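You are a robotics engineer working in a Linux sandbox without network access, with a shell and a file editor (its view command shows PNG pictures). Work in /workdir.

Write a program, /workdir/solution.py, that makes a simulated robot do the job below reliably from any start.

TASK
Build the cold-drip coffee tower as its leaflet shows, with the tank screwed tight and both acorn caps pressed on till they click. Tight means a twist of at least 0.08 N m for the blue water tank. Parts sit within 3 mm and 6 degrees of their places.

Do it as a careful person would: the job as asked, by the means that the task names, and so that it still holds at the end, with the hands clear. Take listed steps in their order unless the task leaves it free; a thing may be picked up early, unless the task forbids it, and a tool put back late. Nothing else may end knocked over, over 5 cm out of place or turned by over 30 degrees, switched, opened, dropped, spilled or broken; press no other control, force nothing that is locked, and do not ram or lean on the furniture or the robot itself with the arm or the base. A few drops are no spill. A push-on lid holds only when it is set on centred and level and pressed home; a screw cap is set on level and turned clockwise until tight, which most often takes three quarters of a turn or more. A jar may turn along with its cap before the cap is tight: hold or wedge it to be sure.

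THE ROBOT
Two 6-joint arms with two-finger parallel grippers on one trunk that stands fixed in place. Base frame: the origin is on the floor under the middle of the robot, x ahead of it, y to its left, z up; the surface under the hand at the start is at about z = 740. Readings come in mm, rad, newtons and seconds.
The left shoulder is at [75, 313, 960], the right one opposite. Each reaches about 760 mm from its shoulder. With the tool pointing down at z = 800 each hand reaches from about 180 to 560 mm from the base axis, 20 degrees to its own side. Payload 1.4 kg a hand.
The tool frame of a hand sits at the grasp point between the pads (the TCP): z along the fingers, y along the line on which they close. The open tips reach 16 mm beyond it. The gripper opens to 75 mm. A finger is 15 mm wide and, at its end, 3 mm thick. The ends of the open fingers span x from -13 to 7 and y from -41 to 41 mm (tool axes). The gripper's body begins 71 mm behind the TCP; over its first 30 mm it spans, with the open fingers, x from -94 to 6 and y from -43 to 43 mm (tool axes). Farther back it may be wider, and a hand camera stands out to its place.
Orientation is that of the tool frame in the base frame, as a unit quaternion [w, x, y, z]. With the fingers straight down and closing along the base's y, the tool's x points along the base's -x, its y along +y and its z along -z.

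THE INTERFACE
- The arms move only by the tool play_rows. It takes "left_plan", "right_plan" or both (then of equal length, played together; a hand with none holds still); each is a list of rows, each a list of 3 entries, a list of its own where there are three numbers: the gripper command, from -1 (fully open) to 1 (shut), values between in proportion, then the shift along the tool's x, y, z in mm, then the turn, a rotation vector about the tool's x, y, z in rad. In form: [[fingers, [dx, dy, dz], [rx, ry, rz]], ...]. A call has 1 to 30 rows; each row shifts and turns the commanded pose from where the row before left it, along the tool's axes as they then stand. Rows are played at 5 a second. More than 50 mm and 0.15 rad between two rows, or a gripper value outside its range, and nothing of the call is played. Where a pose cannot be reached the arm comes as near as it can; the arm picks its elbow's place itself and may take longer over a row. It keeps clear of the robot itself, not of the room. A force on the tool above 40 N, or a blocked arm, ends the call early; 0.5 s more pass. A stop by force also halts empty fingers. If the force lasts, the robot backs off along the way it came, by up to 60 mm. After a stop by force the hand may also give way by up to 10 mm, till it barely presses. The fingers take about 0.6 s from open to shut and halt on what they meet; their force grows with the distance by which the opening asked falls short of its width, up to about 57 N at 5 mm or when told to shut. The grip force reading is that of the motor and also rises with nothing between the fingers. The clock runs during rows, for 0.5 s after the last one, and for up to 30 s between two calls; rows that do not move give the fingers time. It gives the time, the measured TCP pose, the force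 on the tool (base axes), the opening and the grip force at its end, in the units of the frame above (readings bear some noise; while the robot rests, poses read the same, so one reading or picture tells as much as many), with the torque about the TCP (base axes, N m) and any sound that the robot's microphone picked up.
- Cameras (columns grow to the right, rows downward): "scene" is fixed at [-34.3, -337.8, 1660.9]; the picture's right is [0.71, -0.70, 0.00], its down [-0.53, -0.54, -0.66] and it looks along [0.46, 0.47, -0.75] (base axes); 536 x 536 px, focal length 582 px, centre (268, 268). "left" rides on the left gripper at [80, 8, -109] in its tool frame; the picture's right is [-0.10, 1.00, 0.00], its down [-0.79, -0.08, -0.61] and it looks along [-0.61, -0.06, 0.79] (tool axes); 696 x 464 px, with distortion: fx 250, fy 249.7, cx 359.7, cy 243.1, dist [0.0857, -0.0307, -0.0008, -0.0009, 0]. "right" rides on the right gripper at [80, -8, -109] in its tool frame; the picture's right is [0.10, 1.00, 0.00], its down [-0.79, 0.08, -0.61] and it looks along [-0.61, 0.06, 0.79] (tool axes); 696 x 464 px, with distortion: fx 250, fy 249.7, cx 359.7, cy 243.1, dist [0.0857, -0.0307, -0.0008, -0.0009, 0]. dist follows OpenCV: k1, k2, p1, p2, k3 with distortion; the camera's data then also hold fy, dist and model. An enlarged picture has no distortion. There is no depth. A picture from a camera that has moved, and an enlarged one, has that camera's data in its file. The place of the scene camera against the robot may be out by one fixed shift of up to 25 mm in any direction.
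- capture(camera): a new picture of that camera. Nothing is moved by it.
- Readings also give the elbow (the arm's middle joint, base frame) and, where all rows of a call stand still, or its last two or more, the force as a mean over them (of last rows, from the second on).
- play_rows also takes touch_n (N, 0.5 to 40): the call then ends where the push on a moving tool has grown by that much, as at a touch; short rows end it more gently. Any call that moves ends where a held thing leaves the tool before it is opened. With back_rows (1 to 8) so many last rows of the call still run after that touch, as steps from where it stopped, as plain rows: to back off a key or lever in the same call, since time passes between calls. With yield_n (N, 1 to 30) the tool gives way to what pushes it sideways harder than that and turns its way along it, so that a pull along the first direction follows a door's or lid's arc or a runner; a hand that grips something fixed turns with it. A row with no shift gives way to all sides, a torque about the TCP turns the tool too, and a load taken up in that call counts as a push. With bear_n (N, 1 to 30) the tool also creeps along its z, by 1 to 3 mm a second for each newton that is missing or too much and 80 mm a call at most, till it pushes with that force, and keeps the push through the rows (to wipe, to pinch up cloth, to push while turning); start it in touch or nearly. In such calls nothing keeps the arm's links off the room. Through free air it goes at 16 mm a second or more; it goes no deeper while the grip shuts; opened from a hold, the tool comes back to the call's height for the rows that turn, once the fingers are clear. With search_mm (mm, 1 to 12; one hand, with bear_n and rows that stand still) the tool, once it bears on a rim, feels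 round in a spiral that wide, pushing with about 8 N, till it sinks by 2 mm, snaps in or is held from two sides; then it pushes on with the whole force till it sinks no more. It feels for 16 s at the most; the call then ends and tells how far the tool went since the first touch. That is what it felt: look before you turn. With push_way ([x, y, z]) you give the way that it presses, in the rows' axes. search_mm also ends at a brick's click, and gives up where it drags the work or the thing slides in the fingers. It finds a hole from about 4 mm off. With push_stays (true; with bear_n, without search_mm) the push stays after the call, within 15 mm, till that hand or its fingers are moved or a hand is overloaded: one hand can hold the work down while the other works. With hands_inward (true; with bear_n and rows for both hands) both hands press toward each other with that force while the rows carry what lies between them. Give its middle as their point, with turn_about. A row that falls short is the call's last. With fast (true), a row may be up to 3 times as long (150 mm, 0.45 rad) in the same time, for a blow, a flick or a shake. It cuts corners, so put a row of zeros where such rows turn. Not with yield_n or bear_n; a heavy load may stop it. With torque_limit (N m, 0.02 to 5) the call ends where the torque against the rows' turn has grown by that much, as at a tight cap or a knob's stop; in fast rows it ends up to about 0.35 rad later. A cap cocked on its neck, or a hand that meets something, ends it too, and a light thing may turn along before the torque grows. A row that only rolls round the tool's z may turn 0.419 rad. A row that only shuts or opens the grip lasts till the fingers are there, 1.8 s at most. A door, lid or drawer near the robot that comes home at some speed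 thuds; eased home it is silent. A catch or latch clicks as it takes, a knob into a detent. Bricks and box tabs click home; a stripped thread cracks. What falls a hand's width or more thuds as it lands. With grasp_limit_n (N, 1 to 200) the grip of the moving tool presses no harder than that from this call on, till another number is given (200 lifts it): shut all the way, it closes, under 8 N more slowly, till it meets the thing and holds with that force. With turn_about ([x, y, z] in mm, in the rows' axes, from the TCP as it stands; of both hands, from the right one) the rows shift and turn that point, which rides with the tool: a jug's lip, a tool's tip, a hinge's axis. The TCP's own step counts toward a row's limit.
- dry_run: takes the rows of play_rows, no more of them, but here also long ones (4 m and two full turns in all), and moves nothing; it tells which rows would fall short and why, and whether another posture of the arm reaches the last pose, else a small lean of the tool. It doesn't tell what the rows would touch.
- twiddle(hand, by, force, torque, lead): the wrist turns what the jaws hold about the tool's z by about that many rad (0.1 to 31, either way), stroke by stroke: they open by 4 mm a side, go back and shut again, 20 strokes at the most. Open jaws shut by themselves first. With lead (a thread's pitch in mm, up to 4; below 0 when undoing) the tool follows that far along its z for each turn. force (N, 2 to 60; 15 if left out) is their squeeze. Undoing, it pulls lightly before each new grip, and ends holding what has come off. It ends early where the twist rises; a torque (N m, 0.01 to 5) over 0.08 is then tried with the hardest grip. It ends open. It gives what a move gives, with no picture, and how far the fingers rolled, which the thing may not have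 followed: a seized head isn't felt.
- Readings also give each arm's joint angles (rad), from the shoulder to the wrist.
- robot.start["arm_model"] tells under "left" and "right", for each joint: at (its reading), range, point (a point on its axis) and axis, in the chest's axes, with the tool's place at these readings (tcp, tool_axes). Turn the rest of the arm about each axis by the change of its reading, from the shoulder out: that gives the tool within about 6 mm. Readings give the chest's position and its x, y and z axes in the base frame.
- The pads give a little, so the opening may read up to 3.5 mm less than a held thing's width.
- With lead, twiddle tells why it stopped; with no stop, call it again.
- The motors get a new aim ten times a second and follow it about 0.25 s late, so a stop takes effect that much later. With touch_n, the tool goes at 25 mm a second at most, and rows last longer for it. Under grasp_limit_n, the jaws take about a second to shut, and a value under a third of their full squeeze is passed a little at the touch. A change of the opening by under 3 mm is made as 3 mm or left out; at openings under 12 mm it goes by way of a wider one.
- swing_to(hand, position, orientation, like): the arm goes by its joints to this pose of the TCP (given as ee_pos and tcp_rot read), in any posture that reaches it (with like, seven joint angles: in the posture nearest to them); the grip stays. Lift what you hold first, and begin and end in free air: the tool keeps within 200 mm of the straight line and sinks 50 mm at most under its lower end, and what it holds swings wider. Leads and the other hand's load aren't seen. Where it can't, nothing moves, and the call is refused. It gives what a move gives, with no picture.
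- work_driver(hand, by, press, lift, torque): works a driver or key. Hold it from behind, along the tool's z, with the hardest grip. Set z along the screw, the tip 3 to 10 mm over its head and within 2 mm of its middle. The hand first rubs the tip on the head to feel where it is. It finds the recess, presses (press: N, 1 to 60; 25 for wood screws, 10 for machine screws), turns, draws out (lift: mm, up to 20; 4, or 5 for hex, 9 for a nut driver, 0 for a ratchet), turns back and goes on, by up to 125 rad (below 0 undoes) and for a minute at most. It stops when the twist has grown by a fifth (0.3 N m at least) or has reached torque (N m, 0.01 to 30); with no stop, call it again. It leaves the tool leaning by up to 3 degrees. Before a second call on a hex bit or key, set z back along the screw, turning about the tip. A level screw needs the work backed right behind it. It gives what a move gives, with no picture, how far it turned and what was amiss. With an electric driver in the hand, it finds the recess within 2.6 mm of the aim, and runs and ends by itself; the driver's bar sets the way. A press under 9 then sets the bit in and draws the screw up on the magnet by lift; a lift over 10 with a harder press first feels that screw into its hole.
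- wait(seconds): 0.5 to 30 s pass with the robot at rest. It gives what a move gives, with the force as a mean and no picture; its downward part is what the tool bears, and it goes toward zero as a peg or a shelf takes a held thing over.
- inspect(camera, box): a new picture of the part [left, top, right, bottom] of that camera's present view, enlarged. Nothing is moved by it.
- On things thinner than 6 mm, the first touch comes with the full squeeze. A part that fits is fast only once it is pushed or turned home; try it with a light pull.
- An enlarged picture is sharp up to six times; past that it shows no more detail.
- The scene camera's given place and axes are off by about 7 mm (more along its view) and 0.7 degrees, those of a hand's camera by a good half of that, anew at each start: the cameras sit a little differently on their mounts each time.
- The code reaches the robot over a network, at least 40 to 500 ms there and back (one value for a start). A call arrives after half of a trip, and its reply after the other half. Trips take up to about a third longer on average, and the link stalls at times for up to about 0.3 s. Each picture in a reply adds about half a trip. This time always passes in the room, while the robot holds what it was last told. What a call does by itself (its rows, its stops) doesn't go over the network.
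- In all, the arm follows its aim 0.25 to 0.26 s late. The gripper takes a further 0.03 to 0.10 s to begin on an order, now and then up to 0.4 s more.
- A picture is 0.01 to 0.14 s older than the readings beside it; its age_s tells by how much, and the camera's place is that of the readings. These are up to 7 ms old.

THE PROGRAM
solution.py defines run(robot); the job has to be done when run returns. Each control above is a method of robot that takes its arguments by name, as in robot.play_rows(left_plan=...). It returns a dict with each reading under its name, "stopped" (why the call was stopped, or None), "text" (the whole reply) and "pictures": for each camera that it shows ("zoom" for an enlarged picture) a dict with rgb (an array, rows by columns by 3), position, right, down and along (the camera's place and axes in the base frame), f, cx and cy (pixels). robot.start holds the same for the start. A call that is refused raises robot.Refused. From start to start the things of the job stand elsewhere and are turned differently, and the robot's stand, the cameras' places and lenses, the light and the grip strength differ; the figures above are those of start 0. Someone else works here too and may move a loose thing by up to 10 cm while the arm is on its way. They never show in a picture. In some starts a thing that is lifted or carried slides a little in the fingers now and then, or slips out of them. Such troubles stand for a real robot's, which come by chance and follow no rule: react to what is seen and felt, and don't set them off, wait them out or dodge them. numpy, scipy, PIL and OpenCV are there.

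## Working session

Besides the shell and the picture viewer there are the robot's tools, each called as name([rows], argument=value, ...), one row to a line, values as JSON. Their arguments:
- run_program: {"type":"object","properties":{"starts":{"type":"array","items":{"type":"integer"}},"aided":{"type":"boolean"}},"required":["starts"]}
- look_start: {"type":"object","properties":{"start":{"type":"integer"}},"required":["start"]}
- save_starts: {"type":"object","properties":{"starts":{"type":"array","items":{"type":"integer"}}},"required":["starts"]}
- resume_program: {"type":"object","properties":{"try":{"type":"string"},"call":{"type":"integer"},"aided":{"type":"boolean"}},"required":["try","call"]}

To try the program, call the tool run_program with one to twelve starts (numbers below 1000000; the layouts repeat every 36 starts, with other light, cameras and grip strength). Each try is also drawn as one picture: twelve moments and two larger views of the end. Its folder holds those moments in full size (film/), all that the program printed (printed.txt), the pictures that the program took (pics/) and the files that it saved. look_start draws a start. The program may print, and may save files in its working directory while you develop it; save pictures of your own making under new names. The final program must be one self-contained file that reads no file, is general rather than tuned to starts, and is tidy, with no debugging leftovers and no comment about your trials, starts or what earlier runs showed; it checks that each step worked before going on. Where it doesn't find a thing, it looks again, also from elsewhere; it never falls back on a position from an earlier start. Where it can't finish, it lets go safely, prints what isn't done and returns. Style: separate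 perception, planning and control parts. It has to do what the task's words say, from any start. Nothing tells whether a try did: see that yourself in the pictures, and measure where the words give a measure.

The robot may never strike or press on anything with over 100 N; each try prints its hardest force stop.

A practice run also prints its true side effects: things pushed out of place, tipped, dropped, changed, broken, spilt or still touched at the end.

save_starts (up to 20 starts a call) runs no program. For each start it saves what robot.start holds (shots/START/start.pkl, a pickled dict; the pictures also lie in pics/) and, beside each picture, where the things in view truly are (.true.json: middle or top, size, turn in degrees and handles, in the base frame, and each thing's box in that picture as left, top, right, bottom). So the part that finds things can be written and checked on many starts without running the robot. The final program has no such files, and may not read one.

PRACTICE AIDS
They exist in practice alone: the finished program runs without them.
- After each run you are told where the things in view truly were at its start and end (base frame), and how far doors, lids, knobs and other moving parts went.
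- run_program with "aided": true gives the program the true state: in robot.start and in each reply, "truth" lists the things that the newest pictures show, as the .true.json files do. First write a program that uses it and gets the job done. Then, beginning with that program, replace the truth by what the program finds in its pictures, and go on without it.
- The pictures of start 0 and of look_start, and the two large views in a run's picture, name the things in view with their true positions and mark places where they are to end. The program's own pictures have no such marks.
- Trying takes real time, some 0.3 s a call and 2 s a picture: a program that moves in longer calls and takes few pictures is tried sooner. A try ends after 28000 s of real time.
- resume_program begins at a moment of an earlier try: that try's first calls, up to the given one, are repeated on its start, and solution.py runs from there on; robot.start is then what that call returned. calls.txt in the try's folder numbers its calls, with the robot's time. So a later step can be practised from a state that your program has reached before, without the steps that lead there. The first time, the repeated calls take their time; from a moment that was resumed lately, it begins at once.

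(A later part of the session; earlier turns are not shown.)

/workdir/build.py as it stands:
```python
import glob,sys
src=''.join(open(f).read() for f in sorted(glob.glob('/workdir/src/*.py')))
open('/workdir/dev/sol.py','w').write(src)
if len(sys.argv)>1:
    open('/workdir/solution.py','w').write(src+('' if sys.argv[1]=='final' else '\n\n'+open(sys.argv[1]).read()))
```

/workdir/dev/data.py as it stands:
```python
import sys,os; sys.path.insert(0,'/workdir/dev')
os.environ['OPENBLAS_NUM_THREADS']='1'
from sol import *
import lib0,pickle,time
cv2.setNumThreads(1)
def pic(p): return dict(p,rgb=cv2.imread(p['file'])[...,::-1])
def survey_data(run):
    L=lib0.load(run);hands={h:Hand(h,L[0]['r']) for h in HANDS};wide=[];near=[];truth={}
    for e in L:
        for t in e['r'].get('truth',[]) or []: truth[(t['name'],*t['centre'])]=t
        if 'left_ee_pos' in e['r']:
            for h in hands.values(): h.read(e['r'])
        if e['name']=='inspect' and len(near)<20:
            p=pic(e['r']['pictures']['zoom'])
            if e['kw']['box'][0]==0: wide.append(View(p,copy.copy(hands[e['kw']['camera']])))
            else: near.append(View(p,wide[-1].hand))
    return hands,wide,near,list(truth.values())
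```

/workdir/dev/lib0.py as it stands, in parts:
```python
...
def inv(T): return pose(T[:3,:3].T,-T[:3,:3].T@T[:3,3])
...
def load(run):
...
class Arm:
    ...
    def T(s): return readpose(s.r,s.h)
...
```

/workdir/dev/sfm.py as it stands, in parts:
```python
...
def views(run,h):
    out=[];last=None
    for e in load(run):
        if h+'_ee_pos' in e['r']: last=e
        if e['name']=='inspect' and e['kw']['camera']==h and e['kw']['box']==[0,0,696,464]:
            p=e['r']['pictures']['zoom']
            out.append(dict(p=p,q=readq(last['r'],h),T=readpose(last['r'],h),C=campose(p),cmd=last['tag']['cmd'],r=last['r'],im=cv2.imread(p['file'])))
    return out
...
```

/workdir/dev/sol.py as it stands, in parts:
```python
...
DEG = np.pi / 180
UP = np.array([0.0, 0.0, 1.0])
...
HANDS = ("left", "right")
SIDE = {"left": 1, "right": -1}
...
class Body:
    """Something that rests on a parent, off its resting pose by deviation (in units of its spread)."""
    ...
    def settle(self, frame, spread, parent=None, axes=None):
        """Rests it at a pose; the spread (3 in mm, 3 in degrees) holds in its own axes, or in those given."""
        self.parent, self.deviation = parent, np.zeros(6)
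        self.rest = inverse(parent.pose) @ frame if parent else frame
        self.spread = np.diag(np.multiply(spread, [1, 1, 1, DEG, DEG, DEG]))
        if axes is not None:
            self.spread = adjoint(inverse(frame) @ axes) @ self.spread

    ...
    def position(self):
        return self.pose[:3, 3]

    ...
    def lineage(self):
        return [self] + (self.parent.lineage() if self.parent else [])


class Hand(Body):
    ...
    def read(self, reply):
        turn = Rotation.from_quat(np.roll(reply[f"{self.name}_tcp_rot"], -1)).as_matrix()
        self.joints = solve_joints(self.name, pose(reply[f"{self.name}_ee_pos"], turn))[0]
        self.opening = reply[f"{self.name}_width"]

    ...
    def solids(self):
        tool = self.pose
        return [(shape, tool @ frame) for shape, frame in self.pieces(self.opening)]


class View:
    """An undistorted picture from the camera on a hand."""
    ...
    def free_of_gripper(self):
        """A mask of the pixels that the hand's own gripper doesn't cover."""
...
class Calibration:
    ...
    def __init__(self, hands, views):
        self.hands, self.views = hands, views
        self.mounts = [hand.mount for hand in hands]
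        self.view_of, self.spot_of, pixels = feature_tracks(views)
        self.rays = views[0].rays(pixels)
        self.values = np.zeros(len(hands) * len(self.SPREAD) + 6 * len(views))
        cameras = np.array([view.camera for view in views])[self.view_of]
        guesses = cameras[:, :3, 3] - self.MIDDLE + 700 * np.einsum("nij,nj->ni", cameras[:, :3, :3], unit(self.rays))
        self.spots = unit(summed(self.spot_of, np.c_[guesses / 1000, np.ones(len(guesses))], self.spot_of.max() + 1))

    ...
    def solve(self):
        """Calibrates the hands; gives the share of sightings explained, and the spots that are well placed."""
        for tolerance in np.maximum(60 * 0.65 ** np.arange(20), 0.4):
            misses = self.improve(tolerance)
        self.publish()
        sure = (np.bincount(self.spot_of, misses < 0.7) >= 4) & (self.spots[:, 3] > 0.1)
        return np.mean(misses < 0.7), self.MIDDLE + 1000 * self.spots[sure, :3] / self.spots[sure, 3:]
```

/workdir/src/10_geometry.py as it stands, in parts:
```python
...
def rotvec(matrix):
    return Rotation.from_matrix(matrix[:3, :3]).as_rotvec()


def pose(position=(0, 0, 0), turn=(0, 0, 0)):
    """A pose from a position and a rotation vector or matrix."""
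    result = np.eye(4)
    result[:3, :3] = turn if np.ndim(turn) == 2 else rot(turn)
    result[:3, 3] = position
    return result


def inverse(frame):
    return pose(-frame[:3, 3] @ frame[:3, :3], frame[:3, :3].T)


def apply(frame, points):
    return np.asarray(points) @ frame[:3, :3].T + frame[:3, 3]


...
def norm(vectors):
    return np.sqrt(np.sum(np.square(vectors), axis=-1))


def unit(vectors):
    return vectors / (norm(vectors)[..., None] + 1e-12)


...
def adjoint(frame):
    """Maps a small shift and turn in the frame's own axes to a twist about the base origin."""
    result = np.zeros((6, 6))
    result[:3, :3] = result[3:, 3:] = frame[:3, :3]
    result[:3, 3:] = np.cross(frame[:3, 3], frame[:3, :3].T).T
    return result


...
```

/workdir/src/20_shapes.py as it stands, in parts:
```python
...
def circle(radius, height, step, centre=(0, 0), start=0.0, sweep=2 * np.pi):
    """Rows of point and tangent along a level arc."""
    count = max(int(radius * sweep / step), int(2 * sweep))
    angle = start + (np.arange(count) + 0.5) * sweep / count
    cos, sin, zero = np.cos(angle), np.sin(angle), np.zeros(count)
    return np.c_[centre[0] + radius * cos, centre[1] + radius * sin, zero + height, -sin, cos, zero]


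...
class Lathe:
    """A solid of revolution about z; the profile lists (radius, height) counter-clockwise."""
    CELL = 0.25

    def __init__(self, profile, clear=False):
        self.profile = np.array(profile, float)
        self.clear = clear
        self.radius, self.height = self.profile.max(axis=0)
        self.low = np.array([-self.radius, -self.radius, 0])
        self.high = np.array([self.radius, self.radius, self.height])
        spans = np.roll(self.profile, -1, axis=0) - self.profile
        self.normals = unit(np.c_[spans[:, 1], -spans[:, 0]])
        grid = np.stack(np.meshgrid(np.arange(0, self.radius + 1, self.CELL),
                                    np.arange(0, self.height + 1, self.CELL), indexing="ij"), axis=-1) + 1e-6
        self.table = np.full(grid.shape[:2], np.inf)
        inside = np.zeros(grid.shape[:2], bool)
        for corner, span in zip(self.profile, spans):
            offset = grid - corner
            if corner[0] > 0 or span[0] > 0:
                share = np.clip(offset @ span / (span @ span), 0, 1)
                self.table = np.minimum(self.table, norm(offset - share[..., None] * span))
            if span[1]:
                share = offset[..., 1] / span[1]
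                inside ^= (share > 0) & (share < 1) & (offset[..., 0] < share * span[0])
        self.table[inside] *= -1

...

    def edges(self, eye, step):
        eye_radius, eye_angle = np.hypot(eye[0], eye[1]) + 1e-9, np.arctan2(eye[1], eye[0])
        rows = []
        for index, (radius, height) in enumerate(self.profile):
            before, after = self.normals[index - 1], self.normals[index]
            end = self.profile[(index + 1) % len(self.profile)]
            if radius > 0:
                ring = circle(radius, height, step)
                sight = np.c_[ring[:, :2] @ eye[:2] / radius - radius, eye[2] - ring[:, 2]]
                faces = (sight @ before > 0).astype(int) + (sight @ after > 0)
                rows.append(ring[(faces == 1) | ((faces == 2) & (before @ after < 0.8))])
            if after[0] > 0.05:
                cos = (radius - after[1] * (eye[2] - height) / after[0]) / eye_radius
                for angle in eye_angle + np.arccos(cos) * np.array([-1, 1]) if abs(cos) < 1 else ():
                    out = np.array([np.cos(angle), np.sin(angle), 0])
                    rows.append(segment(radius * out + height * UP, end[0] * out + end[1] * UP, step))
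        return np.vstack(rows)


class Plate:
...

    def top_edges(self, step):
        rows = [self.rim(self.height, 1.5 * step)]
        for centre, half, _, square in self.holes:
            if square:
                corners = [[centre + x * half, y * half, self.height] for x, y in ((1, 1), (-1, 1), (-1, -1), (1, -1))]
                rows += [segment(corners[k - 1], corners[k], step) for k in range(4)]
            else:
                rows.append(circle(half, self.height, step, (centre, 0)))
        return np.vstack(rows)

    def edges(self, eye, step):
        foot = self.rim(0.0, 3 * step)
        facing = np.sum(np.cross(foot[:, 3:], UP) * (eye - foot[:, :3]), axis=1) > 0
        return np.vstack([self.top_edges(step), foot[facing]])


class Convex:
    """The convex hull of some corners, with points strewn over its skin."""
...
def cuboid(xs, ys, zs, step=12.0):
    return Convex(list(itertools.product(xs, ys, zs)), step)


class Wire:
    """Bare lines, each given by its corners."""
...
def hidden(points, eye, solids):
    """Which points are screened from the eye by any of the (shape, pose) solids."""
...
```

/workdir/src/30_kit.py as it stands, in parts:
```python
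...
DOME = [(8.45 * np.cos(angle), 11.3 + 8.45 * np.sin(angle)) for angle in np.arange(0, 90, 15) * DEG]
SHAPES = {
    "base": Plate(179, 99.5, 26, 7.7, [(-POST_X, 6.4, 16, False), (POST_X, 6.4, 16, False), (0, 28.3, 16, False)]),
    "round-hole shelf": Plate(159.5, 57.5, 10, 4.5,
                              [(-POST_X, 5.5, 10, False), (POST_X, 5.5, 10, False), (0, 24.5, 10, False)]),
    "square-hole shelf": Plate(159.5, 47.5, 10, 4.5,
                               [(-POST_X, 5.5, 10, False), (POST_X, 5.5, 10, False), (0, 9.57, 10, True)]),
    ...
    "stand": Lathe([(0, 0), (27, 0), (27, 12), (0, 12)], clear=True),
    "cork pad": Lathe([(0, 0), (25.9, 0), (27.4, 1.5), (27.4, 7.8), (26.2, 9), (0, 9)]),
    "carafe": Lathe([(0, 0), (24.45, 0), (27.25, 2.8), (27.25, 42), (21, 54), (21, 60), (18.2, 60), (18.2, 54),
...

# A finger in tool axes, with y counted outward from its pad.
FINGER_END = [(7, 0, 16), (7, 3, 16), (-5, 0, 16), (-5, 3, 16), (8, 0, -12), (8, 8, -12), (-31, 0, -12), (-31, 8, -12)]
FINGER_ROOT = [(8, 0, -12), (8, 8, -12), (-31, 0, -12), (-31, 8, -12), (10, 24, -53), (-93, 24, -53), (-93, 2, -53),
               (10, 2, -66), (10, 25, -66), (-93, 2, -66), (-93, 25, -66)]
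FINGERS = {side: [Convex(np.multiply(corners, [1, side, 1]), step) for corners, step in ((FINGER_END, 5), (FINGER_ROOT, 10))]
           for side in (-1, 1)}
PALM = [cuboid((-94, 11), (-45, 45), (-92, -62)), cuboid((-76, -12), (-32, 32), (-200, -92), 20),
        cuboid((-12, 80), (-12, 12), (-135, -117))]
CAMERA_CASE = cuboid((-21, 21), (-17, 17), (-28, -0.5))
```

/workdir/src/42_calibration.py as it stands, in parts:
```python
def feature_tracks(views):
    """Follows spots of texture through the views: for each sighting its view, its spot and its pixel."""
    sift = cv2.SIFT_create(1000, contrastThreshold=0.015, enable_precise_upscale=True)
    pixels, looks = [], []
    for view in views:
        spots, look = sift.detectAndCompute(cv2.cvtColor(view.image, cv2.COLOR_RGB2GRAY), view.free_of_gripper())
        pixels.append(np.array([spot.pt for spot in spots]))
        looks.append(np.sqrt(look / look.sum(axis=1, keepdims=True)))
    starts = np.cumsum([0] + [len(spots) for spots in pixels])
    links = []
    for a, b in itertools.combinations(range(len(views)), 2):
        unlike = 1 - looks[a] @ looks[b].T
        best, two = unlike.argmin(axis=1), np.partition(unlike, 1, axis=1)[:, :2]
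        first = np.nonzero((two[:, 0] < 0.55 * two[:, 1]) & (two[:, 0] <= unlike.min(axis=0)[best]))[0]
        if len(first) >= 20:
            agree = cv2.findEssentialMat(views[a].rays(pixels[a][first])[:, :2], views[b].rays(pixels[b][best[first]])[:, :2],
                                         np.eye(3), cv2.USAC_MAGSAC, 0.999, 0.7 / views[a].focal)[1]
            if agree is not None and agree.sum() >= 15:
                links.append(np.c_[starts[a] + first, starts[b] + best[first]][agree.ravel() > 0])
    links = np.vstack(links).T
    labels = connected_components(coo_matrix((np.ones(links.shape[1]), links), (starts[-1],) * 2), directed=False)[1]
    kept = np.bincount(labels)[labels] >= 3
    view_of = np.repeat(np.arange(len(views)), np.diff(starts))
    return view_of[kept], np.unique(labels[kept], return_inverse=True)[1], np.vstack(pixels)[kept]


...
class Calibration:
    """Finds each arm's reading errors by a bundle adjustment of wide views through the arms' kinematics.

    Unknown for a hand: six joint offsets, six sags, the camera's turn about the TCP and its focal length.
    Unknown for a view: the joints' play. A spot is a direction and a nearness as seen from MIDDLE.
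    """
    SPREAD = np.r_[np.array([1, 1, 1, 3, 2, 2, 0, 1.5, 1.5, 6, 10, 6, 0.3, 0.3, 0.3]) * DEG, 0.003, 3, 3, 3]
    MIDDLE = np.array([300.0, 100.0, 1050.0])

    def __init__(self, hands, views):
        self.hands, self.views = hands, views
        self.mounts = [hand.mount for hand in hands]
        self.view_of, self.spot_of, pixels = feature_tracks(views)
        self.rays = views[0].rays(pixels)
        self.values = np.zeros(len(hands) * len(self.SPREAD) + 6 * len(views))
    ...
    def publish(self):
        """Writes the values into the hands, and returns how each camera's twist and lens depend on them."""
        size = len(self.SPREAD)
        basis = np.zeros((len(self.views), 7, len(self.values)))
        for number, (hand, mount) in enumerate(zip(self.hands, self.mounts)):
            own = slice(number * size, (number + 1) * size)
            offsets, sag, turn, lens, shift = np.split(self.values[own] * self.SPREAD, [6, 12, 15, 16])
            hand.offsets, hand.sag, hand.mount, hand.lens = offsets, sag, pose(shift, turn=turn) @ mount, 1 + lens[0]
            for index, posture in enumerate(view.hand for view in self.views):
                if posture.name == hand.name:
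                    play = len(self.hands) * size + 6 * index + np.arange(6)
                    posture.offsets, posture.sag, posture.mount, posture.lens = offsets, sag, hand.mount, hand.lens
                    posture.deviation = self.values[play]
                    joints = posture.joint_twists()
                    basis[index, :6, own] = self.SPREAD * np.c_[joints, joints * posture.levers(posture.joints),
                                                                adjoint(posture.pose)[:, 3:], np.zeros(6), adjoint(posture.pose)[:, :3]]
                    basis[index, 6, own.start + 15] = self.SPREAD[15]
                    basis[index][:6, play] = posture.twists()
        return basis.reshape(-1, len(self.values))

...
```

View /workdir/tmp/m.png

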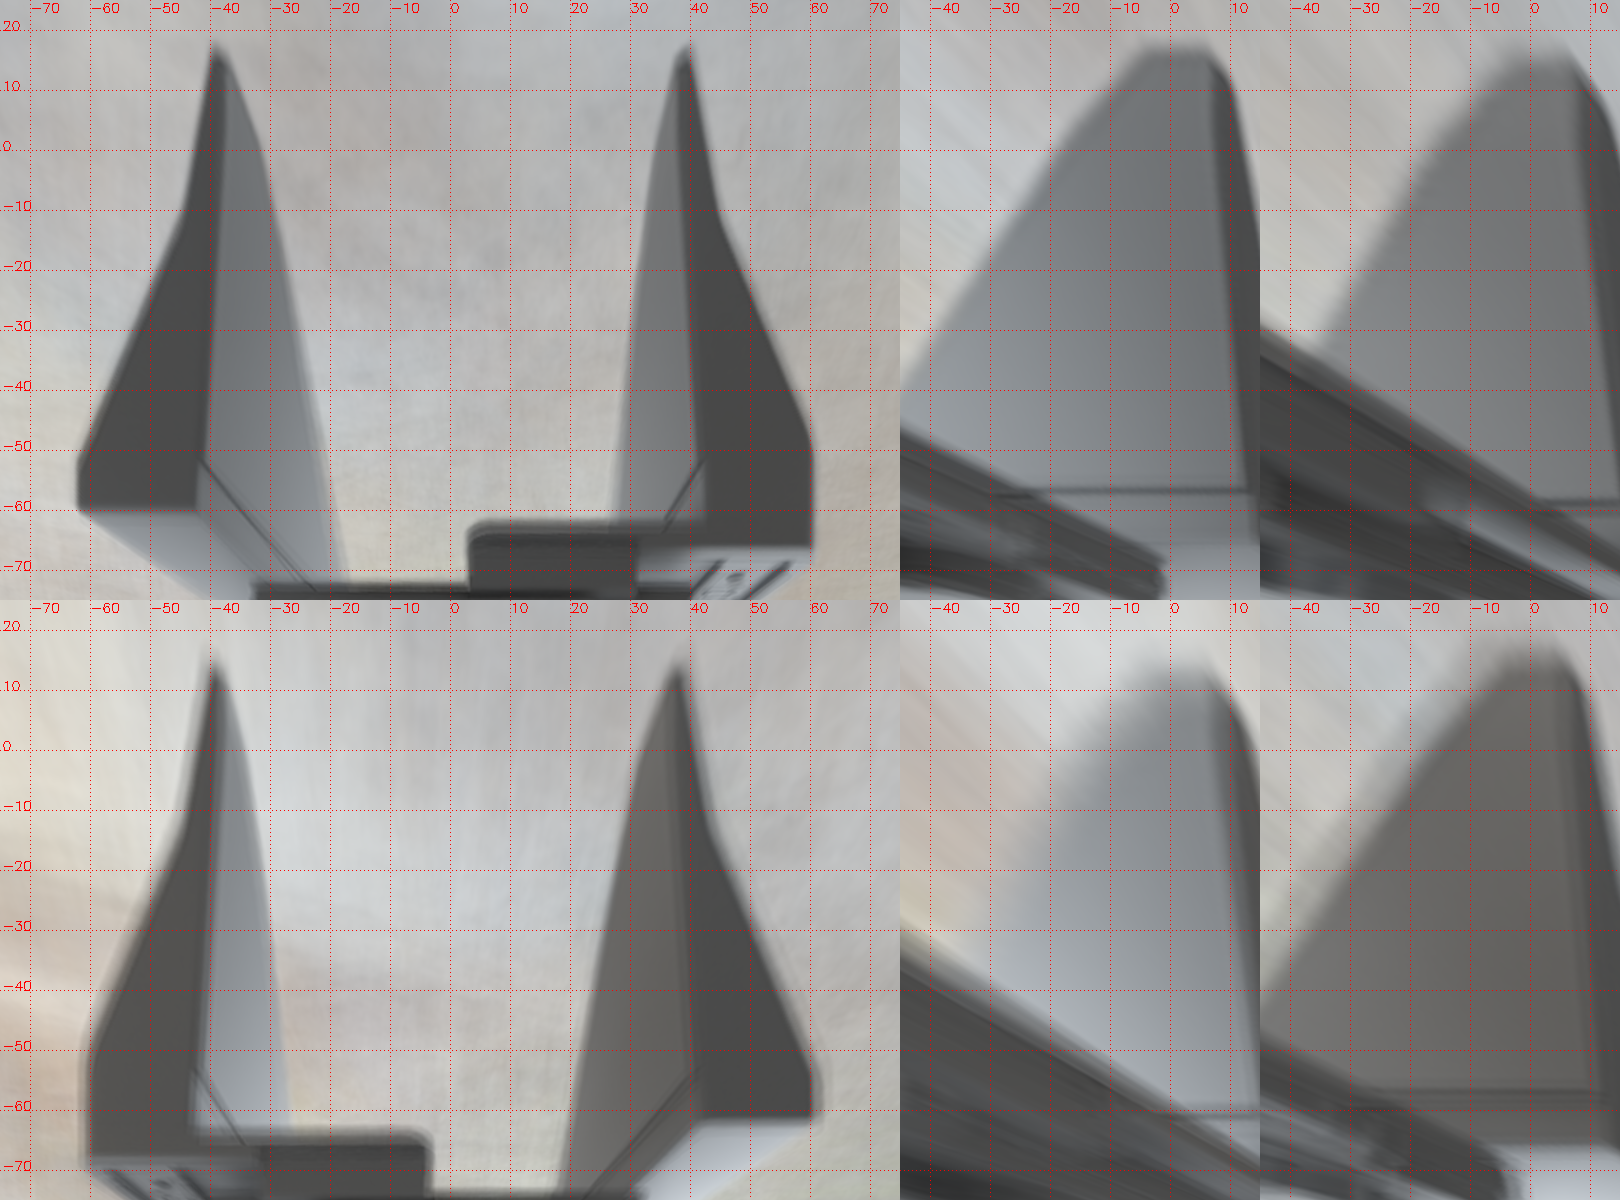

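```bash
cd /workdir && cat > src/41_fit.py <<'E'


def edge_field(image, floor):
    """For each pixel the doubled angle of its gradient, as a vector that nears length 1 above the floor."""
    smooth = cv2.GaussianBlur(image.astype(np.float32), (0, 0), 0.7)
    dx, dy = (cv2.Sobel(smooth, -1, x, 1 - x, scale=1 / 8) for x in (1, 0))
    xx, yy, xy = (cv2.transform(product, np.ones((1, 3))) for product in (dx * dx, dy * dy, dx * dy))
    power = xx + yy
    power += cv2.GaussianBlur(power, (0, 0), 2.5) + np.float32(floor ** 2)
    return cv2.merge([(xx - yy) / power, 2 * xy / power])


def doubled(normals):
    return np.c_[normals[:, 0] ** 2 - normals[:, 1] ** 2, 2 * normals[:, 0] * normals[:, 1]].astype(np.float32)


class Outline:
    """Points on those edges of a body that a view should show."""
    MOST_POINTS = 200
    FAINTEST = 1.5

    def __init__(self, view, body, solids):
        self.view, self.body = view, body
        frame, camera = body.pose, view.camera
        eye = apply(inverse(frame), camera[:3, 3])
        rows = body.shape.edges(eye, max(1.2, 3 * norm(eye) / view.focal))
        local = apply(inverse(camera) @ frame, rows[:, :3])
        pixels = local[:, :2] / np.maximum(local[:, 2:], 1e-3) * view.focal + view.centre
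        rows = rows[np.all((pixels > 5) & (pixels < view.size - 6), axis=1)]
        rows = rows[~hidden(apply(frame, rows[:, :3]), camera[:3, 3], solids)]
        self.rows = rows[np.linspace(0, len(rows) - 1, min(len(rows), self.MOST_POINTS)).astype(int)]
        self.tolerance = np.hypot(0.6, 0.2 * view.focal / np.median(norm(local)))

    def project(self, free=()):
        """Pixels and normals of the points, and how the pixels move with the deviations of the free bodies."""
        frame, camera = self.body.pose, inverse(self.view.camera)
        points = apply(frame, self.rows[:, :3])
        local = apply(camera, points)
        slopes = local[:, :2] / local[:, 2:]
        by_shift = (camera[:2, :3] - slopes[..., None] * camera[2, :3]) * self.view.focal / local[:, 2:, None]
        tangents = unit(np.einsum("nij,nj->ni", by_shift, self.rows[:, 3:] @ frame[:3, :3].T))
        twists = np.zeros((6, len(free), 6))
        for index, body in enumerate(free):
            sign = (body in self.body.lineage()) - (body is self.view.hand)
            if sign:
                twists[:, index] = sign * body.twists()
        moves = np.concatenate([by_shift, np.cross(points[:, None], by_shift)], axis=2) @ twists.reshape(6, -1)
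        return slopes * self.view.focal + self.view.centre, tangents[:, ::-1] * [-1, 1], moves

    def offsets(self, pixels, normals, reach):
        """How far (px) along each normal the likeliest edge lies in the picture; infinite where none does."""
        along = np.arange(-int(reach) - 4, int(reach) + 5)
        spots = (pixels[:, None, None] + along[:, None] * normals[:, None, None]
                 + np.arange(-2, 3)[:, None, None] * (normals[:, ::-1] * [1, -1])[:, None, None])
        strips = cv2.remap(self.view.image, spots.reshape(len(pixels), -1, 2).astype(np.float32), None, cv2.INTER_LINEAR,
                           borderMode=cv2.BORDER_REPLICATE).reshape(len(pixels), 5, -1, 3).astype(np.float32)
        strips = (strips[:, :, :-2] + 2 * strips[:, :, 1:-1] + strips[:, :, 2:]) / 4
        profile = strips.mean(axis=1)
        slope = norm(profile[:, 2:] - profile[:, :-2]) / 2
        askew = norm(strips[:, 4] + strips[:, 3] - strips[:, 1] - strips[:, 0])[:, 2:-2] / 6
        before, peak, after, along = slope[:, :-2], slope[:, 1:-1], slope[:, 2:], along[3:-3]
        is_edge = (peak > before) & (peak >= after) & (peak > self.FAINTEST) & (peak > 1.7 * askew)
        merit = is_edge * peak ** 0.7 * np.exp(-1.5 * (along / reach) ** 2)
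        exact = along + (before - after) / 2 / np.minimum(before - 2 * peak + after, -1e-6)
        return np.take_along_axis(np.where(is_edge, exact, np.inf), merit.argmax(axis=1)[:, None], axis=1)[:, 0]

    def matches(self):
        """For each point, whether the picture has an edge there."""
        return np.abs(self.offsets(*self.project()[:2], 3 * self.tolerance)) < 1.2 * self.tolerance


class Fit:
    """Moves the free bodies, within their spreads, till the outlines lie on the pictures' edges."""
    FEWEST_POINTS = 8

    def __init__(self, free):
        self.free, self.outlines = free, []
        self.information = np.eye(6 * len(free))

    def nudge(self, step):
        for body, part in zip(self.free, step.reshape(-1, 6)):
            body.deviation = body.deviation + part

    def add(self, view, bodies, solids, search=False):
        outlines = [Outline(view, body, solids) for body in bodies]
        outlines = [outline for outline in outlines if len(outline.rows) >= self.FEWEST_POINTS]
        self.outlines += outlines
        if outlines and search:
            self.search(outlines)
            self.refine((4, 3, 2))

    def search(self, outlines):
        """Tries a grid over the three ways in which outlines of one view are least sure, and takes the best."""
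        pixels, normals, moves = map(np.concatenate, zip(*(outline.project(self.free) for outline in outlines)))
        few = slice(None, None, 1 + len(pixels) // 220)
        pixels, normals, moves = pixels[few], doubled(normals[few]), moves[few]
        root = np.linalg.cholesky(np.linalg.inv(self.information))
        _, sizes, ways = np.linalg.svd((moves @ root).reshape(2 * len(pixels), -1), full_matrices=False)
        sizes, ways = sizes[:3] / np.sqrt(len(pixels)) + 1e-6, ways[:3] @ root.T
        field = edge_field(outlines[0].view.image, 2 * Outline.FAINTEST)
        pitch = next(pitch for pitch in 2.5 * 1.2 ** np.arange(40) if np.prod(2 * (3 * sizes // pitch) + 1) < 5000)
        centres, spans = np.zeros((1, 3)), 3 * sizes
        while pitch > 1.2:
            steps = [np.arange(-(span // pitch), span // pitch + 1) * pitch for span in spans]
            tries = (centres[:, None] + np.stack(np.meshgrid(*steps), axis=-1).reshape(-1, 3) / sizes).reshape(-1, 3)
            spots = pixels + (tries @ (moves @ ways.T).reshape(-1, 3).T).reshape(len(tries), -1, 2)
            found = cv2.remap(cv2.GaussianBlur(field, (0, 0), 0.45 * pitch), spots.astype(np.float32), None, cv2.INTER_LINEAR)
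            merit = found.reshape(len(tries), -1) @ normals.ravel() * np.exp(-norm(tries) ** 2 / 40)
            centres, spans, pitch = tries[np.argsort(-merit)[:60]], np.minimum(spans, pitch / 2), pitch / 2
        self.nudge(centres[0] @ ways)

    def refine(self, reaches):
        for reach in reaches:
            self.information = np.eye(len(self.information))
            pull = -np.concatenate([body.deviation for body in self.free])
            for outline in self.outlines:
                pixels, normals, moves = outline.project(self.free)
                misses = outline.offsets(pixels, normals, reach * outline.tolerance) / outline.tolerance
                found = np.isfinite(misses)
                rows, misses = np.einsum("ni,nij->nj", normals, moves)[found] / outline.tolerance, misses[found]
                weights = min(1.0, 40 / len(pixels)) / (1 + (2.5 * misses / reach) ** 2)
                self.information += rows.T @ (rows * weights[:, None])
                pull += rows.T @ (misses * weights)
            self.nudge(np.linalg.solve(self.information, pull))

    def support(self, body):
        """The share of a body's edge points that the pictures bear out; few points count for less."""
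        matches = [outline.matches() for outline in self.outlines if outline.body is body]
        return sum(map(np.sum, matches)) / (sum(map(len, matches)) + self.FEWEST_POINTS)
E
python3 - <<'E'
s=open('/workdir/src/30_kit.py').read()
s=s[:s.index('# A finger in tool axes')]+'''# A finger in tool axes, with y counted outward from its pad.
FINGER_END = [(7, 0, 16), (7, 3, 16), (-5, 0, 16), (-5, 3, 16), (-19, 0, 0), (-19, 5, 0),
              (7, 0, -11), (7, 7, -11), (-27, 0, -11), (-27, 7, -11)]
FINGER_ROOT = [(7, 0, -11), (7, 7, -11), (-27, 0, -11), (-27, 7, -11), (7, 23.5, -50), (-90, 23.5, -53), (-90, 4, -53),
               (7, 4.5, -66), (7, 23.5, -66), (-93, 4.5, -66), (-93, 23.5, -66)]
FINGERS = {side: [Convex(np.multiply(FINGER_END, [1, side, 1]), 5), Convex(np.multiply(FINGER_ROOT, [1, side, 1]), 11)]
           for side in (-1, 1)}
PALM = [cuboid((-94, 7), (-45, 45), (-92, -62)), cuboid((-76, -12), (-32, 32), (-200, -92), 20),
        cuboid((-12, 80), (-12, 12), (-135, -117))]
CAMERA_CASE = cuboid((-21, 21), (-17, 17), (-28, -0.5))
# The edges that the left camera sees on its own open gripper; the right one is its mirror image.
GRIPPER_EDGES = [[(7, 40.1, 14), (7, 43.6, -9)], [(7, 45.5, -15), (7, 59, -47)], [(7, 8, -62.3), (7, 25, -62.3)],
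                 [(7, -40.1, 14), (7, -43.6, -9)], [(7, -45.5, -15), (7, -59, -47)], [(7, -44, -60.3), (7, -59, -60.3)],
                 [(7, 34, -66.3), (7, 57, -66.3)]]
'''
open('/workdir/src/30_kit.py','w').write(s)
E
python3 build.py; cat > tmp/t.py <<'E'
import sys; sys.path.insert(0,'/workdir/dev')
from data import *
np.set_printoptions(precision=2)
D=pickle.load(open('tmp/means.pkl','rb'));hands,wide,near,truth=survey_data('runs/008_start2')
W=np.array(GRIPPER_EDGES,float)
for it in range(4):
    R={h:[] for h in HANDS};sup=[];acc=np.zeros((len(W),2,2));b=np.zeros((len(W),2))
    for h,m0,m1,im,c,f,o in D:
        H=hands[h];H.mount=m0;v=View(dict(rgb=im.round().astype(np.uint8),f=f,cx=c[0]+.5,cy=c[1]+.5),H)
        g=Body('g',Wire(W*[1,SIDE[h],1]));g.settle(H.pose,(3.5,3.5,3.5,.3,.3,.3),H)
        F=Fit([g]);F.add(v,[g],[],True);F.refine((3,2,2));sup.append(F.support(g))
        m=inverse(g.pose)@H.pose@m0;e=m@inverse(m1);R[h].append(np.r_[e[:3,3],rotvec(e)/DEG])
        if h=='left':
          H.mount=m1
          for k,l in enumerate(W):
            g=Body('g',Wire([l]));g.settle(H.pose,(1,1,1,0,0,0),H);O=Outline(v,g,[]);p,n,J=O.project([g]);r=O.offsets(p,n,4)
            nn=np.cross([1,0,0],unit(l[1]-l[0]));r=r/np.einsum('ni,nij,j->n',n,J[...,:3],nn);t=(np.arange(len(r))+.5)/len(r);ok=abs(r)<2;A=np.c_[1-t,t][ok];acc[k]+=A.T@A;b[k]+=A.T@r[ok]
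    print('sup',np.min(sup).round(2),np.mean(sup).round(2))
    for h in R: print(h,np.mean(R[h],0),np.std(R[h],0),np.abs(R[h]).max(0))
    if it<3:
      for k,l in enumerate(W): W[k]+=np.linalg.solve(acc[k],b[k])[:,None]*np.cross([1,0,0],unit(l[1]-l[0]))
print(W[...,1:].round(1).tolist())
E
python3 tmp/t.py
```

```text
sup 0.68 0.81
left [-1.48 -0.27  1.18  0.09  0.09  0.04] [0.45 0.25 0.8  0.15 0.16 0.14] [2.46 0.82 3.33 0.32 0.37 0.25]
right [-0.84  0.62  2.15  0.03  0.11 -0.04] [0.85 0.72 1.23 0.17 0.21 0.15] [2.75 1.89 3.59 0.34 0.43 0.27]
sup 0.67 0.91
left [-0.24 -0.04  0.32  0.03  0.04  0.07] [0.49 0.25 0.8  0.15 0.14 0.14] [1.3  0.56 2.5  0.26 0.28 0.27]
right [ 0.38  0.42  1.36  0.08  0.07 -0.07] [0.9  0.75 1.23 0.16 0.2  0.17] [2.06 1.67 2.76 0.4  0.44 0.34]
sup 0.92 0.92
left [-0.07  0.03  0.2   0.03 -0.04  0.06] [0.49 0.25 0.79 0.15 0.13 0.14] [1.14 0.5  2.36 0.27 0.31 0.25]
right [ 0.41  0.38  1.73  0.08  0.02 -0.06] [0.75 0.72 0.94 0.16 0.13 0.17] [1.62 1.61 3.82 0.39 0.27 0.32]
sup 0.92 0.92
left [-0.06  0.03  0.2   0.03 -0.04  0.06] [0.49 0.25 0.79 0.15 0.13 0.14] [1.14 0.5  2.35 0.26 0.31 0.25]
right [ 0.41  0.38  1.73  0.08  0.02 -0.06] [0.75 0.72 0.93 0.16 0.13 0.17] [1.62 1.6  3.82 0.39 0.27 0.32]
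[[[40.8, 14.1], [44.8, -8.8]], [[46.8, -14.5], [60.1, -46.5]], [[8.0, -61.6], [25.0, -61.6]], [[-40.5, 14.1], [-44.5, -8.9]], [[-46.7, -14.5], [-60.1, -46.5]], [[-44.0, -60.3], [-59.0, -60.2]], [[34.0, -66.6], [57.0, -66.4]]]
```

```bash
cd /workdir && python3 - <<'E'
s=open('/workdir/src/30_kit.py').read()
s=s[:s.index('GRIPPER_EDGES =')]+'''GRIPPER_EDGES = [[(7, 40.7, 13.3), (7, 44.7, -9.6)], [(7, -40.6, 13.3), (7, -44.6, -9.6)],
                 [(7, 46.8, -15.3), (7, 60.1, -47.3)], [(7, -46.7, -15.3), (7, -60.1, -47.3)],
                 [(7, 8, -62.4), (7, 25, -62.4)], [(7, 34, -67.3), (7, 57, -67.3)], [(7, -44, -61), (7, -59, -61)]]
'''
open('/workdir/src/30_kit.py','w').write(s)
s=open('/workdir/src/42_calibration.py').read()
s=s.replace("np.r_[np.array([1, 1, 1, 3, 2, 2, 0, 1.5, 1.5, 6, 10, 6, 0.3, 0.3, 0.3]) * DEG, 0.003, 3, 3, 3]","np.r_[np.array([1.5, 1, 1, 3, 2, 3, 0, 0.3, 0.3, 0.8, 1.5, 0.5, 0.2, 0.2, 0.2]) * DEG, 0.001]\n    USUAL_SAG = np.array([0, 1.1, 0.2, 2.7, 7.3, 0.5]) * DEG")
s=s.replace("offsets, sag, turn, lens, shift = np.split(self.values[own] * self.SPREAD, [6, 12, 15, 16])","offsets, sag, turn, lens = np.split(self.values[own] * self.SPREAD, [6, 12, 15])\n            sag = sag + self.USUAL_SAG")
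s=s.replace("pose(shift, turn=turn)","pose(turn=turn)").replace(", np.zeros(6), adjoint(posture.pose)[:, :3]]",", np.zeros(6)]")
s=s.replace("cv2.SIFT_create(1000, contrastThreshold=0.015","cv2.SIFT_create(1600, contrastThreshold=0.01").replace("< 0.55 * two","< 0.64 * two")
s='''

def locate_camera(hand, views):
    """Corrects a camera's mount by the gripper's edges, which alone stay sharp in the mean of its views."""
    mean = copy.copy(views[0])
    mean.image, mean.hand = np.rint(sum(view.image.astype(np.float32) for view in views) / len(views)).astype(np.uint8), hand
    gripper = Body("gripper", Wire(np.multiply(GRIPPER_EDGES, [1, SIDE[hand.name], 1])))
    gripper.settle(hand.pose, (3.5, 3.5, 3.5, 0.3, 0.3, 0.3), hand)
    fit = Fit([gripper])
    fit.add(mean, [gripper], [], search=True)
    fit.refine((3, 2, 2))
    if fit.support(gripper) > 0.7:
        hand.mount = inverse(gripper.pose) @ hand.pose @ hand.mount
'''+s
open('/workdir/src/42_calibration.py','w').write(s)
E
cat > src/43_finder.py <<'E'


class Finder:
    """Proposes places for upright shapes from maps of the edges that many views agree on at each height."""
    CELL, LEVEL = 1.25, 3.0

    def __init__(self, views, low, high):
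        self.views, self.low = views, np.array(low, float)
        self.size = tuple(int(span / self.CELL) for span in np.subtract(high, low))
        self.masks = [view.free_of_gripper() for view in views]
        self.maps = {}

    def edge_map(self, level):
        if level not in self.maps:
            total, weight = 0.0, 0.3
            for view, mask in zip(self.views, self.masks):
                camera = inverse(view.camera)
                lens = np.array([[view.focal, 0, view.centre[0]], [0, view.focal, view.centre[1]], [0, 0, 1]])
                warp = lens @ np.c_[camera[:3, :2] * self.CELL, apply(camera, [*self.low, level * self.LEVEL])]
                image, seen = (cv2.warpPerspective(source, warp, self.size, flags=cv2.INTER_LINEAR | cv2.WARP_INVERSE_MAP)
                               for source in (view.image, mask))
                eye = view.camera[:3, 3] - [*self.low, level * self.LEVEL]
                x, y = (((np.arange(self.size[k]) * self.CELL - eye[k]) / eye[2]).astype(np.float32) for k in (0, 1))
                share = cv2.erode(seen, np.ones((7, 7), np.uint8)) / (1 + (x ** 2 + y[:, None] ** 2) ** 2)
                total = total + edge_field(image, 2 * Outline.FAINTEST) * share[..., None]
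                weight = weight + share
            self.maps[level] = (total / weight[..., None]).astype(np.float16)
        return self.maps[level].astype(np.float32)

    def merits(self, rows):
        """For each cell, how well the edge rows (point and tangent about the origin) lie on the maps there."""
        half = int(np.abs(rows[:, :2]).max() / self.CELL) + 2
        levels, total = np.rint(rows[:, 2] / self.LEVEL), 0.0
        for level in np.unique(levels):
            some = rows[levels == level]
            stamp = np.zeros((2 * half + 1, 2 * half + 1, 2), np.float32)
            cells = np.rint(some[:, :2] / self.CELL).astype(int) + half
            np.add.at(stamp, (cells[:, 1], cells[:, 0]), -doubled(some[:, 3:5]))
            total = total + cv2.matchTemplate(cv2.copyMakeBorder(self.edge_map(level), *[half] * 4, 0), stamp, cv2.TM_CCORR)
        return total / len(rows)

    def propose(self, shape, foot, count):
        """The likeliest poses of a shape whose foot is at a given height."""
        rows = shape.top_edges(self.CELL)
        best, yaws = np.full(self.size[::-1], -1.0), np.zeros(self.size[::-1])
        for yaw in np.arange(0, np.pi, 3.5 / shape.radius) if isinstance(shape, Plate) else [0.0]:
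            frame = pose(foot * UP, yaw * UP)
            merits = self.merits(np.c_[apply(frame, rows[:, :3]), rows[:, 3:] @ frame[:3, :3].T])
            yaws[merits > best] = yaw
            best = np.maximum(best, merits)
        frames = []
        for _ in range(count):
            _, merit, _, cell = cv2.minMaxLoc(best)
            frames.append((merit, pose([*(self.low + np.multiply(cell, self.CELL)), foot], yaws[cell[::-1]] * UP)))
            cv2.circle(best, cell, 5, -1, -1)
        return frames
E
python3 - <<'E'
s=open('/workdir/src/20_shapes.py').read()
s=s.replace('''    def edges(self, eye, step):
        eye_radius''','''    def top_edges(self, step):
        return np.vstack([circle(*self.profile[index], step) for index in self.rims])

    def edges(self, eye, step):
        eye_radius''')
s=s.replace('''the profile lists (radius, height) counter-clockwise."""''','''the profile lists (radius, height) counter-clockwise.

    The rims are those corners of the profile that stand out when it is seen from above.
    """''')
s=s.replace('''def __init__(self, profile, clear=False):
        self.profile = np.array(profile, float)
        self.clear = clear''','''def __init__(self, profile, rims=(), clear=False):
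        self.profile, self.rims, self.clear = np.array(profile, float), rims, clear''')
open('/workdir/src/20_shapes.py','w').write(s)
s=open('/workdir/src/30_kit.py').read()
a=s.index('    "cork pad"');b=s.index('}\n\n# A finger')
s=s[:a]+'''    "cork pad": Lathe([(0, 0), (25.9, 0), (27.4, 1.5), (27.4, 7.8), (26.2, 9), (0, 9)], [3]),
    "carafe": Lathe([(0, 0), (24.45, 0), (27.25, 2.8), (27.25, 42), (21, 54), (21, 60), (18.2, 60), (18.2, 54),
                     (24.3, 42), (24.3, 4), (0, 4)], [5, 6], clear=True),
    "funnel": Lathe([(4.9, 0), (15, 0), (16.4, 1.4), (16.4, 8), (23, 8), (23, 20), (4.9, 8)], [5, 6]),
    "two-pin post": Lathe([(0, 0), (3.8, 0), (5, 1.2), (5, 14), (9, 14), (9, 98), (5, 98), (5, 120.8), (3.8, 122),
                           (0, 122)], [5, 7]),
    "collar": Lathe([(21.45, 0), (22.2, 0), (23.25, 1.2), (23.25, 7), (28, 7), (28, 15), (22.55, 15), (21.45, 11.5)],
                    [5, 6]),
    "cup": Lathe([(0, 0), (18.15, 0), (20.15, 2), (20.15, 24), (26, 24), (26, 60), (23.1, 60), (23.1, 27), (18, 27),
                  (18, 4), (0, 4)], [5, 6], clear=True),
    "filter": Lathe([(0, 0), (16.3, 0), (17.3, 1), (17.3, 3), (2.5, 3), (2.5, 36), (6, 36), (6, 49), (5, 50), (0, 50)],
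                    [3, 7]),
    "dish": Lathe([(5.9, 0), (20.1, 0), (21.6, 1.5), (21.6, 6), (26, 6), (26, 15), (23.35, 15), (23.35, 8), (5.9, 7)],
                  [5, 6, 8]),
    "socket post": Lathe([(0, 0), (9, 0), (9, 86), (5, 86), (5, 103.8), (3.8, 105), (0, 105)], [2, 4]),
    "acorn cap": Lathe([(0, 0), (8.45, 0), *DOME, (0, 19.75)], [2]),
    "valve": Lathe([(0, 0), (3, 0), (3, 12), (9, 12), (9, 31), (14, 31), (14, 46), (9.45, 46), (9.45, 33), (0, 33)],
                   [6, 7]),
    "tank": Lathe([(0, 0), (9, 0), (9, 10), (28.05, 10), (28.05, 60.7), (25.2, 60.7), (25.2, 14), (0, 14)], [4, 5],
                  clear=True),
    "lid": Lathe([(0, 0), (23.1, 0), (24.6, 1.5), (24.6, 6), (28, 6), (28, 10), (27, 11), (7, 11), (7, 22.5),
                  (5.5, 24), (0, 24)], [5, 8]),
'''+s[b:]
open('/workdir/src/30_kit.py','w').write(s)
E
python3 build.py; cat > dev/cal.py <<'E'
import sys; sys.path.insert(0,'/workdir/dev')
from data import *
np.set_printoptions(precision=1)
for s in sys.argv[1:]:
    run=f'runs/008_start{s}';hands,wide,near,truth=survey_data(run)
    for h in hands.values(): locate_camera(h,[v for v in wide if v.hand.name==h.name])
    for v in wide: v.hand.mount=hands[v.hand.name].mount
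    t=time.time();C=Calibration(list(hands.values()),wide);t1=time.time();share,X=C.solve()
    print(s,'t %.1f %.1f'%(t1-t,time.time()-t1),len(C.rays),'share %.2f'%share,len(X),'min per view',np.bincount(C.view_of,minlength=20).min(),'play',C.values[32:].reshape(-1,6).std(0),'max',abs(C.values[:32]).max().round(1))
    pickle.dump((hands,[v.hand for v in wide],X),open(run+'/cal.pkl','wb'))
E
cat >> dev/data.py <<'E'
def calibrated(s):
    run=f'runs/008_start{s}';_,wide,near,truth=survey_data(run);hands,P,X=pickle.load(open(run+'/cal.pkl','rb'))
    for a,b,p in zip(wide,near,P): a.hand=b.hand=p
    return hands,wide,near,truth,X
TRUE={'base':'tower base','carafe':'small carafe','funnel':'carafe funnel','collar':'brass collar','cup':'amber brew cup','filter':'stemmed filter','dish':'drip dish','valve':'drip valve','lid':'tank lid','tank':'blue water tank'}
def draw(view,outlines,scale=1,crop=None):
    im=np.ascontiguousarray(view.image[...,::-1]);o=np.zeros(2);P=[(a.project()[0],a.matches()) for a in outlines if a.view is view]
    if crop and P:
        u=np.vstack([p for p,_ in P]);c=(u.min(0)+u.max(0))/2;scale=crop/(np.ptp(u,axis=0).max()*1.2+8);o=crop/2-scale*c
        im=cv2.warpAffine(im,np.c_[np.eye(2)*scale,o],(crop,crop),flags=cv2.INTER_CUBIC)
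    for p,m in P:
        for a,k in zip(p*scale+o,m): cv2.circle(im,(int(a[0]*16),int(a[1]*16)),14,(0,255,0) if k else (0,0,255),-1,cv2.LINE_AA,4)
    return im
E
python3 dev/cal.py 2 3 4 5 6 7 > tmp/a.txt & python3 dev/cal.py 8 9 10 11 12 13 > tmp/b.txt; wait; cat tmp/a.txt tmp/b.txt
cat > tmp/t.py <<'E'
import sys; sys.path.insert(0,'/workdir/dev')
from data import *
np.set_printoptions(precision=1)
FOOT={'base':740,'round-hole shelf':752,'square-hole shelf':752,'rack':740,'block':740,'cork pad':752,'carafe':740,'funnel':740,'collar':740,'cup':740,'filter':740,'dish':740,'acorn cap':740,'valve':749,'tank':770,'lid':740}
for s in sys.argv[1:]:
    hands,wide,near,truth,X=calibrated(s);F=Finder(near,(250,-340),(850,730));t0=time.time()
    print([(t['name'],t['size'],t['foot_top_z']) for t in truth if 'tank' in t['name'] or 'cap' in t['name']])
    for name,foot in FOOT.items():
        sh=SHAPES[name];out=[];T=[t for t in truth if t['name']==TRUE.get(name,name)]
        for m,fr in F.propose(sh,foot,4):
            b=Body(name,sh);b.settle(fr,(3,3,.5,0,0,2*isinstance(sh,Plate)));fit=Fit([b])
            for v in near: fit.add(v,[b],v.hand.solids()+([] if sh.clear else [(sh,fr)]))
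            fit.refine((4,3,2));e=min([b.position[:2]-t['centre'][:2] for t in T],key=norm) if T else b.position[:2]
            out.append('%.2f %.2f %s'%(m,fit.support(b),np.r_[e,b.position[2]-foot]))
        print(name,'%.1f'%(time.time()-t0),' | '.join(out))
E
python3 tmp/t.py 2
```

```text
2 t 6.9 0.5 3825 share 0.82 360 min per view 45 play [0.7 0.4 0.3 0.4 0.6 0.4] max 1.3
3 t 7.2 0.5 3636 share 0.85 367 min per view 44 play [0.8 0.5 0.3 0.3 0.5 0.5] max 1.4
4 t 6.1 0.5 4254 share 0.84 413 min per view 56 play [0.8 0.4 0.3 0.2 0.5 0.4] max 1.3
5 t 6.4 0.4 3899 share 0.83 358 min per view 59 play [0.8 0.4 0.3 0.4 0.4 0.4] max 1.2
6 t 4.9 0.5 3544 share 0.85 352 min per view 56 play [0.9 0.4 0.3 0.4 0.5 0.5] max 0.9
7 t 6.4 0.4 2474 share 0.84 229 min per view 25 play [0.7 0.4 0.1 0.4 0.4 0.4] max 1.9
8 t 5.3 0.4 3247 share 0.83 280 min per view 48 play [0.9 0.5 0.3 0.3 0.7 0.5] max 1.5
9 t 7.3 0.4 3106 share 0.83 281 min per view 28 play [0.9 0.4 0.3 0.5 0.6 0.5] max 1.4
10 t 5.9 0.5 4892 share 0.79 431 min per view 104 play [0.8 0.5 0.4 0.6 0.6 0.5] max 1.7
11 t 5.6 0.4 2784 share 0.86 254 min per view 48 play [0.9 0.5 0.4 0.8 0.5 0.5] max 1.6
12 t 5.9 0.5 4154 share 0.83 370 min per view 77 play [0.8 0.4 0.3 0.3 0.4 0.6] max 1.7
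13 t 5.9 0.4 3511 share 0.85 330 min per view 61 play [0.8 0.3 0.2 0.4 0.4 0.5] max 1.3
[('tank lid', [56.0, 56.0, 24.0], [740.0, 764.0])]
base 3.4 0.25 0.18 [-11.3   2.9  -0.6] | 0.20 0.18 [-12.8  -3.3  -0.4] | 0.18 0.18 [ -19.6 -215.9    0.3] | 0.17 0.13 [-10.7   8.9   0. ]
round-hole shelf 6.3 0.26 0.25 [-10.7  -0.7  -1.1] | 0.19 0.19 [  -0.8 -477.    -0.3] | 0.19 0.18 [   1.5 -508.     0.1] | 0.18 0.16 [  -1.2 -484.4    0.1]
square-hole shelf 8.6 0.33 0.25 [-14.9   0.7  -1.6] | 0.25 0.23 [-13.8  -5.   -1.8] | 0.21 0.20 [-16.2   7.1  -1.3] | 0.20 0.26 [-12.4 -19.2  -1.8]
rack 12.2 0.24 0.30 [626.  -69.6  -1.2] | 0.22 0.27 [625.1 -78.8  -1.1] | 0.22 0.29 [626.4 -60.2  -1.4] | 0.20 0.17 [443.7 -47.8   0.8]
block 14.8 0.34 0.27 [489.3 -53.4  -1.3] | 0.31 0.21 [489.2 -46.8  -0.5] | 0.28 0.20 [487.9 -29.7  -0.6] | 0.27 0.21 [490.4 -59.9  -0.5]
cork pad 15.3 0.54 0.41 [ 122.3 -401.1   -2.3] | 0.40 0.22 [ -52.8 -271.6    0.2] | 0.38 0.24 [-8.9 -2.4 -1.2] | 0.32 0.22 [ -53.6 -265.4   -0.9]
carafe 15.9 0.30 0.21 [-9.4 -0.9 -0.9] | 0.17 0.12 [ 80.3 -67.3  -0.3] | 0.17 0.17 [ -20.9 -266.3    0.1] | 0.15 0.13 [ -58.1 -191.4   -0.2]
funnel 16.5 0.36 0.29 [-7.  -1.5 -1.4] | 0.29 0.15 [ -3.2 -84.8  -0.8] | 0.28 0.18 [  12.8 -167.5   -0.4] | 0.26 0.15 [  1.5 -80.1   0.3]
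collar 17.0 0.44 0.27 [-7.2 -0.3 -0.8] | 0.38 0.36 [ 167.5 -129.7    0.7] | 0.34 0.21 [-8.9  5.5  0.6] | 0.31 0.33 [-15.   82.3  -0.1]
cup 17.3 0.26 0.17 [-7.9  1.9 -0.4] | 0.19 0.10 [  2.2 342.   -0. ] | 0.16 0.15 [-6.8 -4.2 -0.3] | 0.15 0.12 [-36.8  74.6   0.1]
filter 18.2 0.27 0.24 [-6.7  1.7 -0.9] | 0.25 0.13 [-26.  160.3   0.3] | 0.22 0.14 [-32.1 157.6  -0.4] | 0.21 0.11 [-20.8 245.2  -0.3]
dish 18.4 0.34 0.21 [-37.3 265.8  -0.4] | 0.32 0.26 [-8.5 -0.3 -0.4] | 0.32 0.28 [ 11.8 535.8   0.2] | 0.31 0.17 [-31.2 266.8  -0.6]
acorn cap 19.0 0.40 0.25 [640.   22.6   0.6] | 0.40 0.23 [636.9 -37.1   0.5] | 0.38 0.16 [ 630.7 -157.2   -0. ] | 0.38 0.15 [632.6 -97.2  -0.2]
valve 19.6 0.26 0.19 [-9.9  0.6 -0.6] | 0.18 0.13 [-8.7  6.5 -0.6] | 0.15 0.13 [-132.8  219.2    0.1] | 0.15 0.14 [-97.8 483.4  -0.5]
tank 20.1 0.26 0.22 [491.7 -81.1  -0.7] | 0.20 0.08 [362.2 553.6   0. ] | 0.19 0.07 [359.9 559.9   0.1] | 0.18 0.18 [490.3 -87.4  -0.2]
lid 20.4 0.46 0.40 [ 24.  414.7  -0.7] | 0.40 0.28 [-6.2  2.7 -0.1] | 0.36 0.28 [ 68.1 685.7   1.1] | 0.32 0.18 [ 11.2 497.3   0. ]
```

```bash
cd /workdir && cat runs/008_start2/pics/00[34]_zoom.json; cat > tmp/t2.py <<'E'
import sys; sys.path.insert(0,'/workdir/dev')
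from data import *
hands,wide,near,truth,X=calibrated(2)
B=[]
for t in truth:
    n={v:k for k,v in TRUE.items()}.get(t['name'],t['name']);b=Body(n,SHAPES[n]);b.settle(pose([*t['centre'][:2],t['foot_top_z'][0]],t['yaw']*DEG*UP),np.zeros(6));B.append(b)
ims=[]
for v in [wide[1],near[1],wide[13],near[13]]:
    F=Fit([]);F.add(v,B,v.hand.solids()+[(b.shape,b.pose) for b in B if not b.shape.clear]);ims.append(draw(v,F.outlines)[:460])
cv2.imwrite('tmp/m.png',np.vstack([np.hstack(ims[:2]),np.hstack(ims[2:])]))
E
python3 tmp/t2.py
```

```text
{"position": [233.3, 257.5, 1073.7], "right": [-0.6953, 0.717, 0.0492], "down": [0.5152, 0.4494, 0.7298], "along": [0.5012, 0.5327, -0.6819], "f": 239.4, "cx": 368.7, "cy": 245.5, "age_s": 0.094}{"position": [233.3, 257.5, 1073.7], "right": [-0.6953, 0.7171, 0.0492], "down": [0.5152, 0.4494, 0.7298], "along": [0.5012, 0.5327, -0.6819], "f": 463.3, "cx": 346.8, "cy": 428.3, "age_s": 0.107}
```

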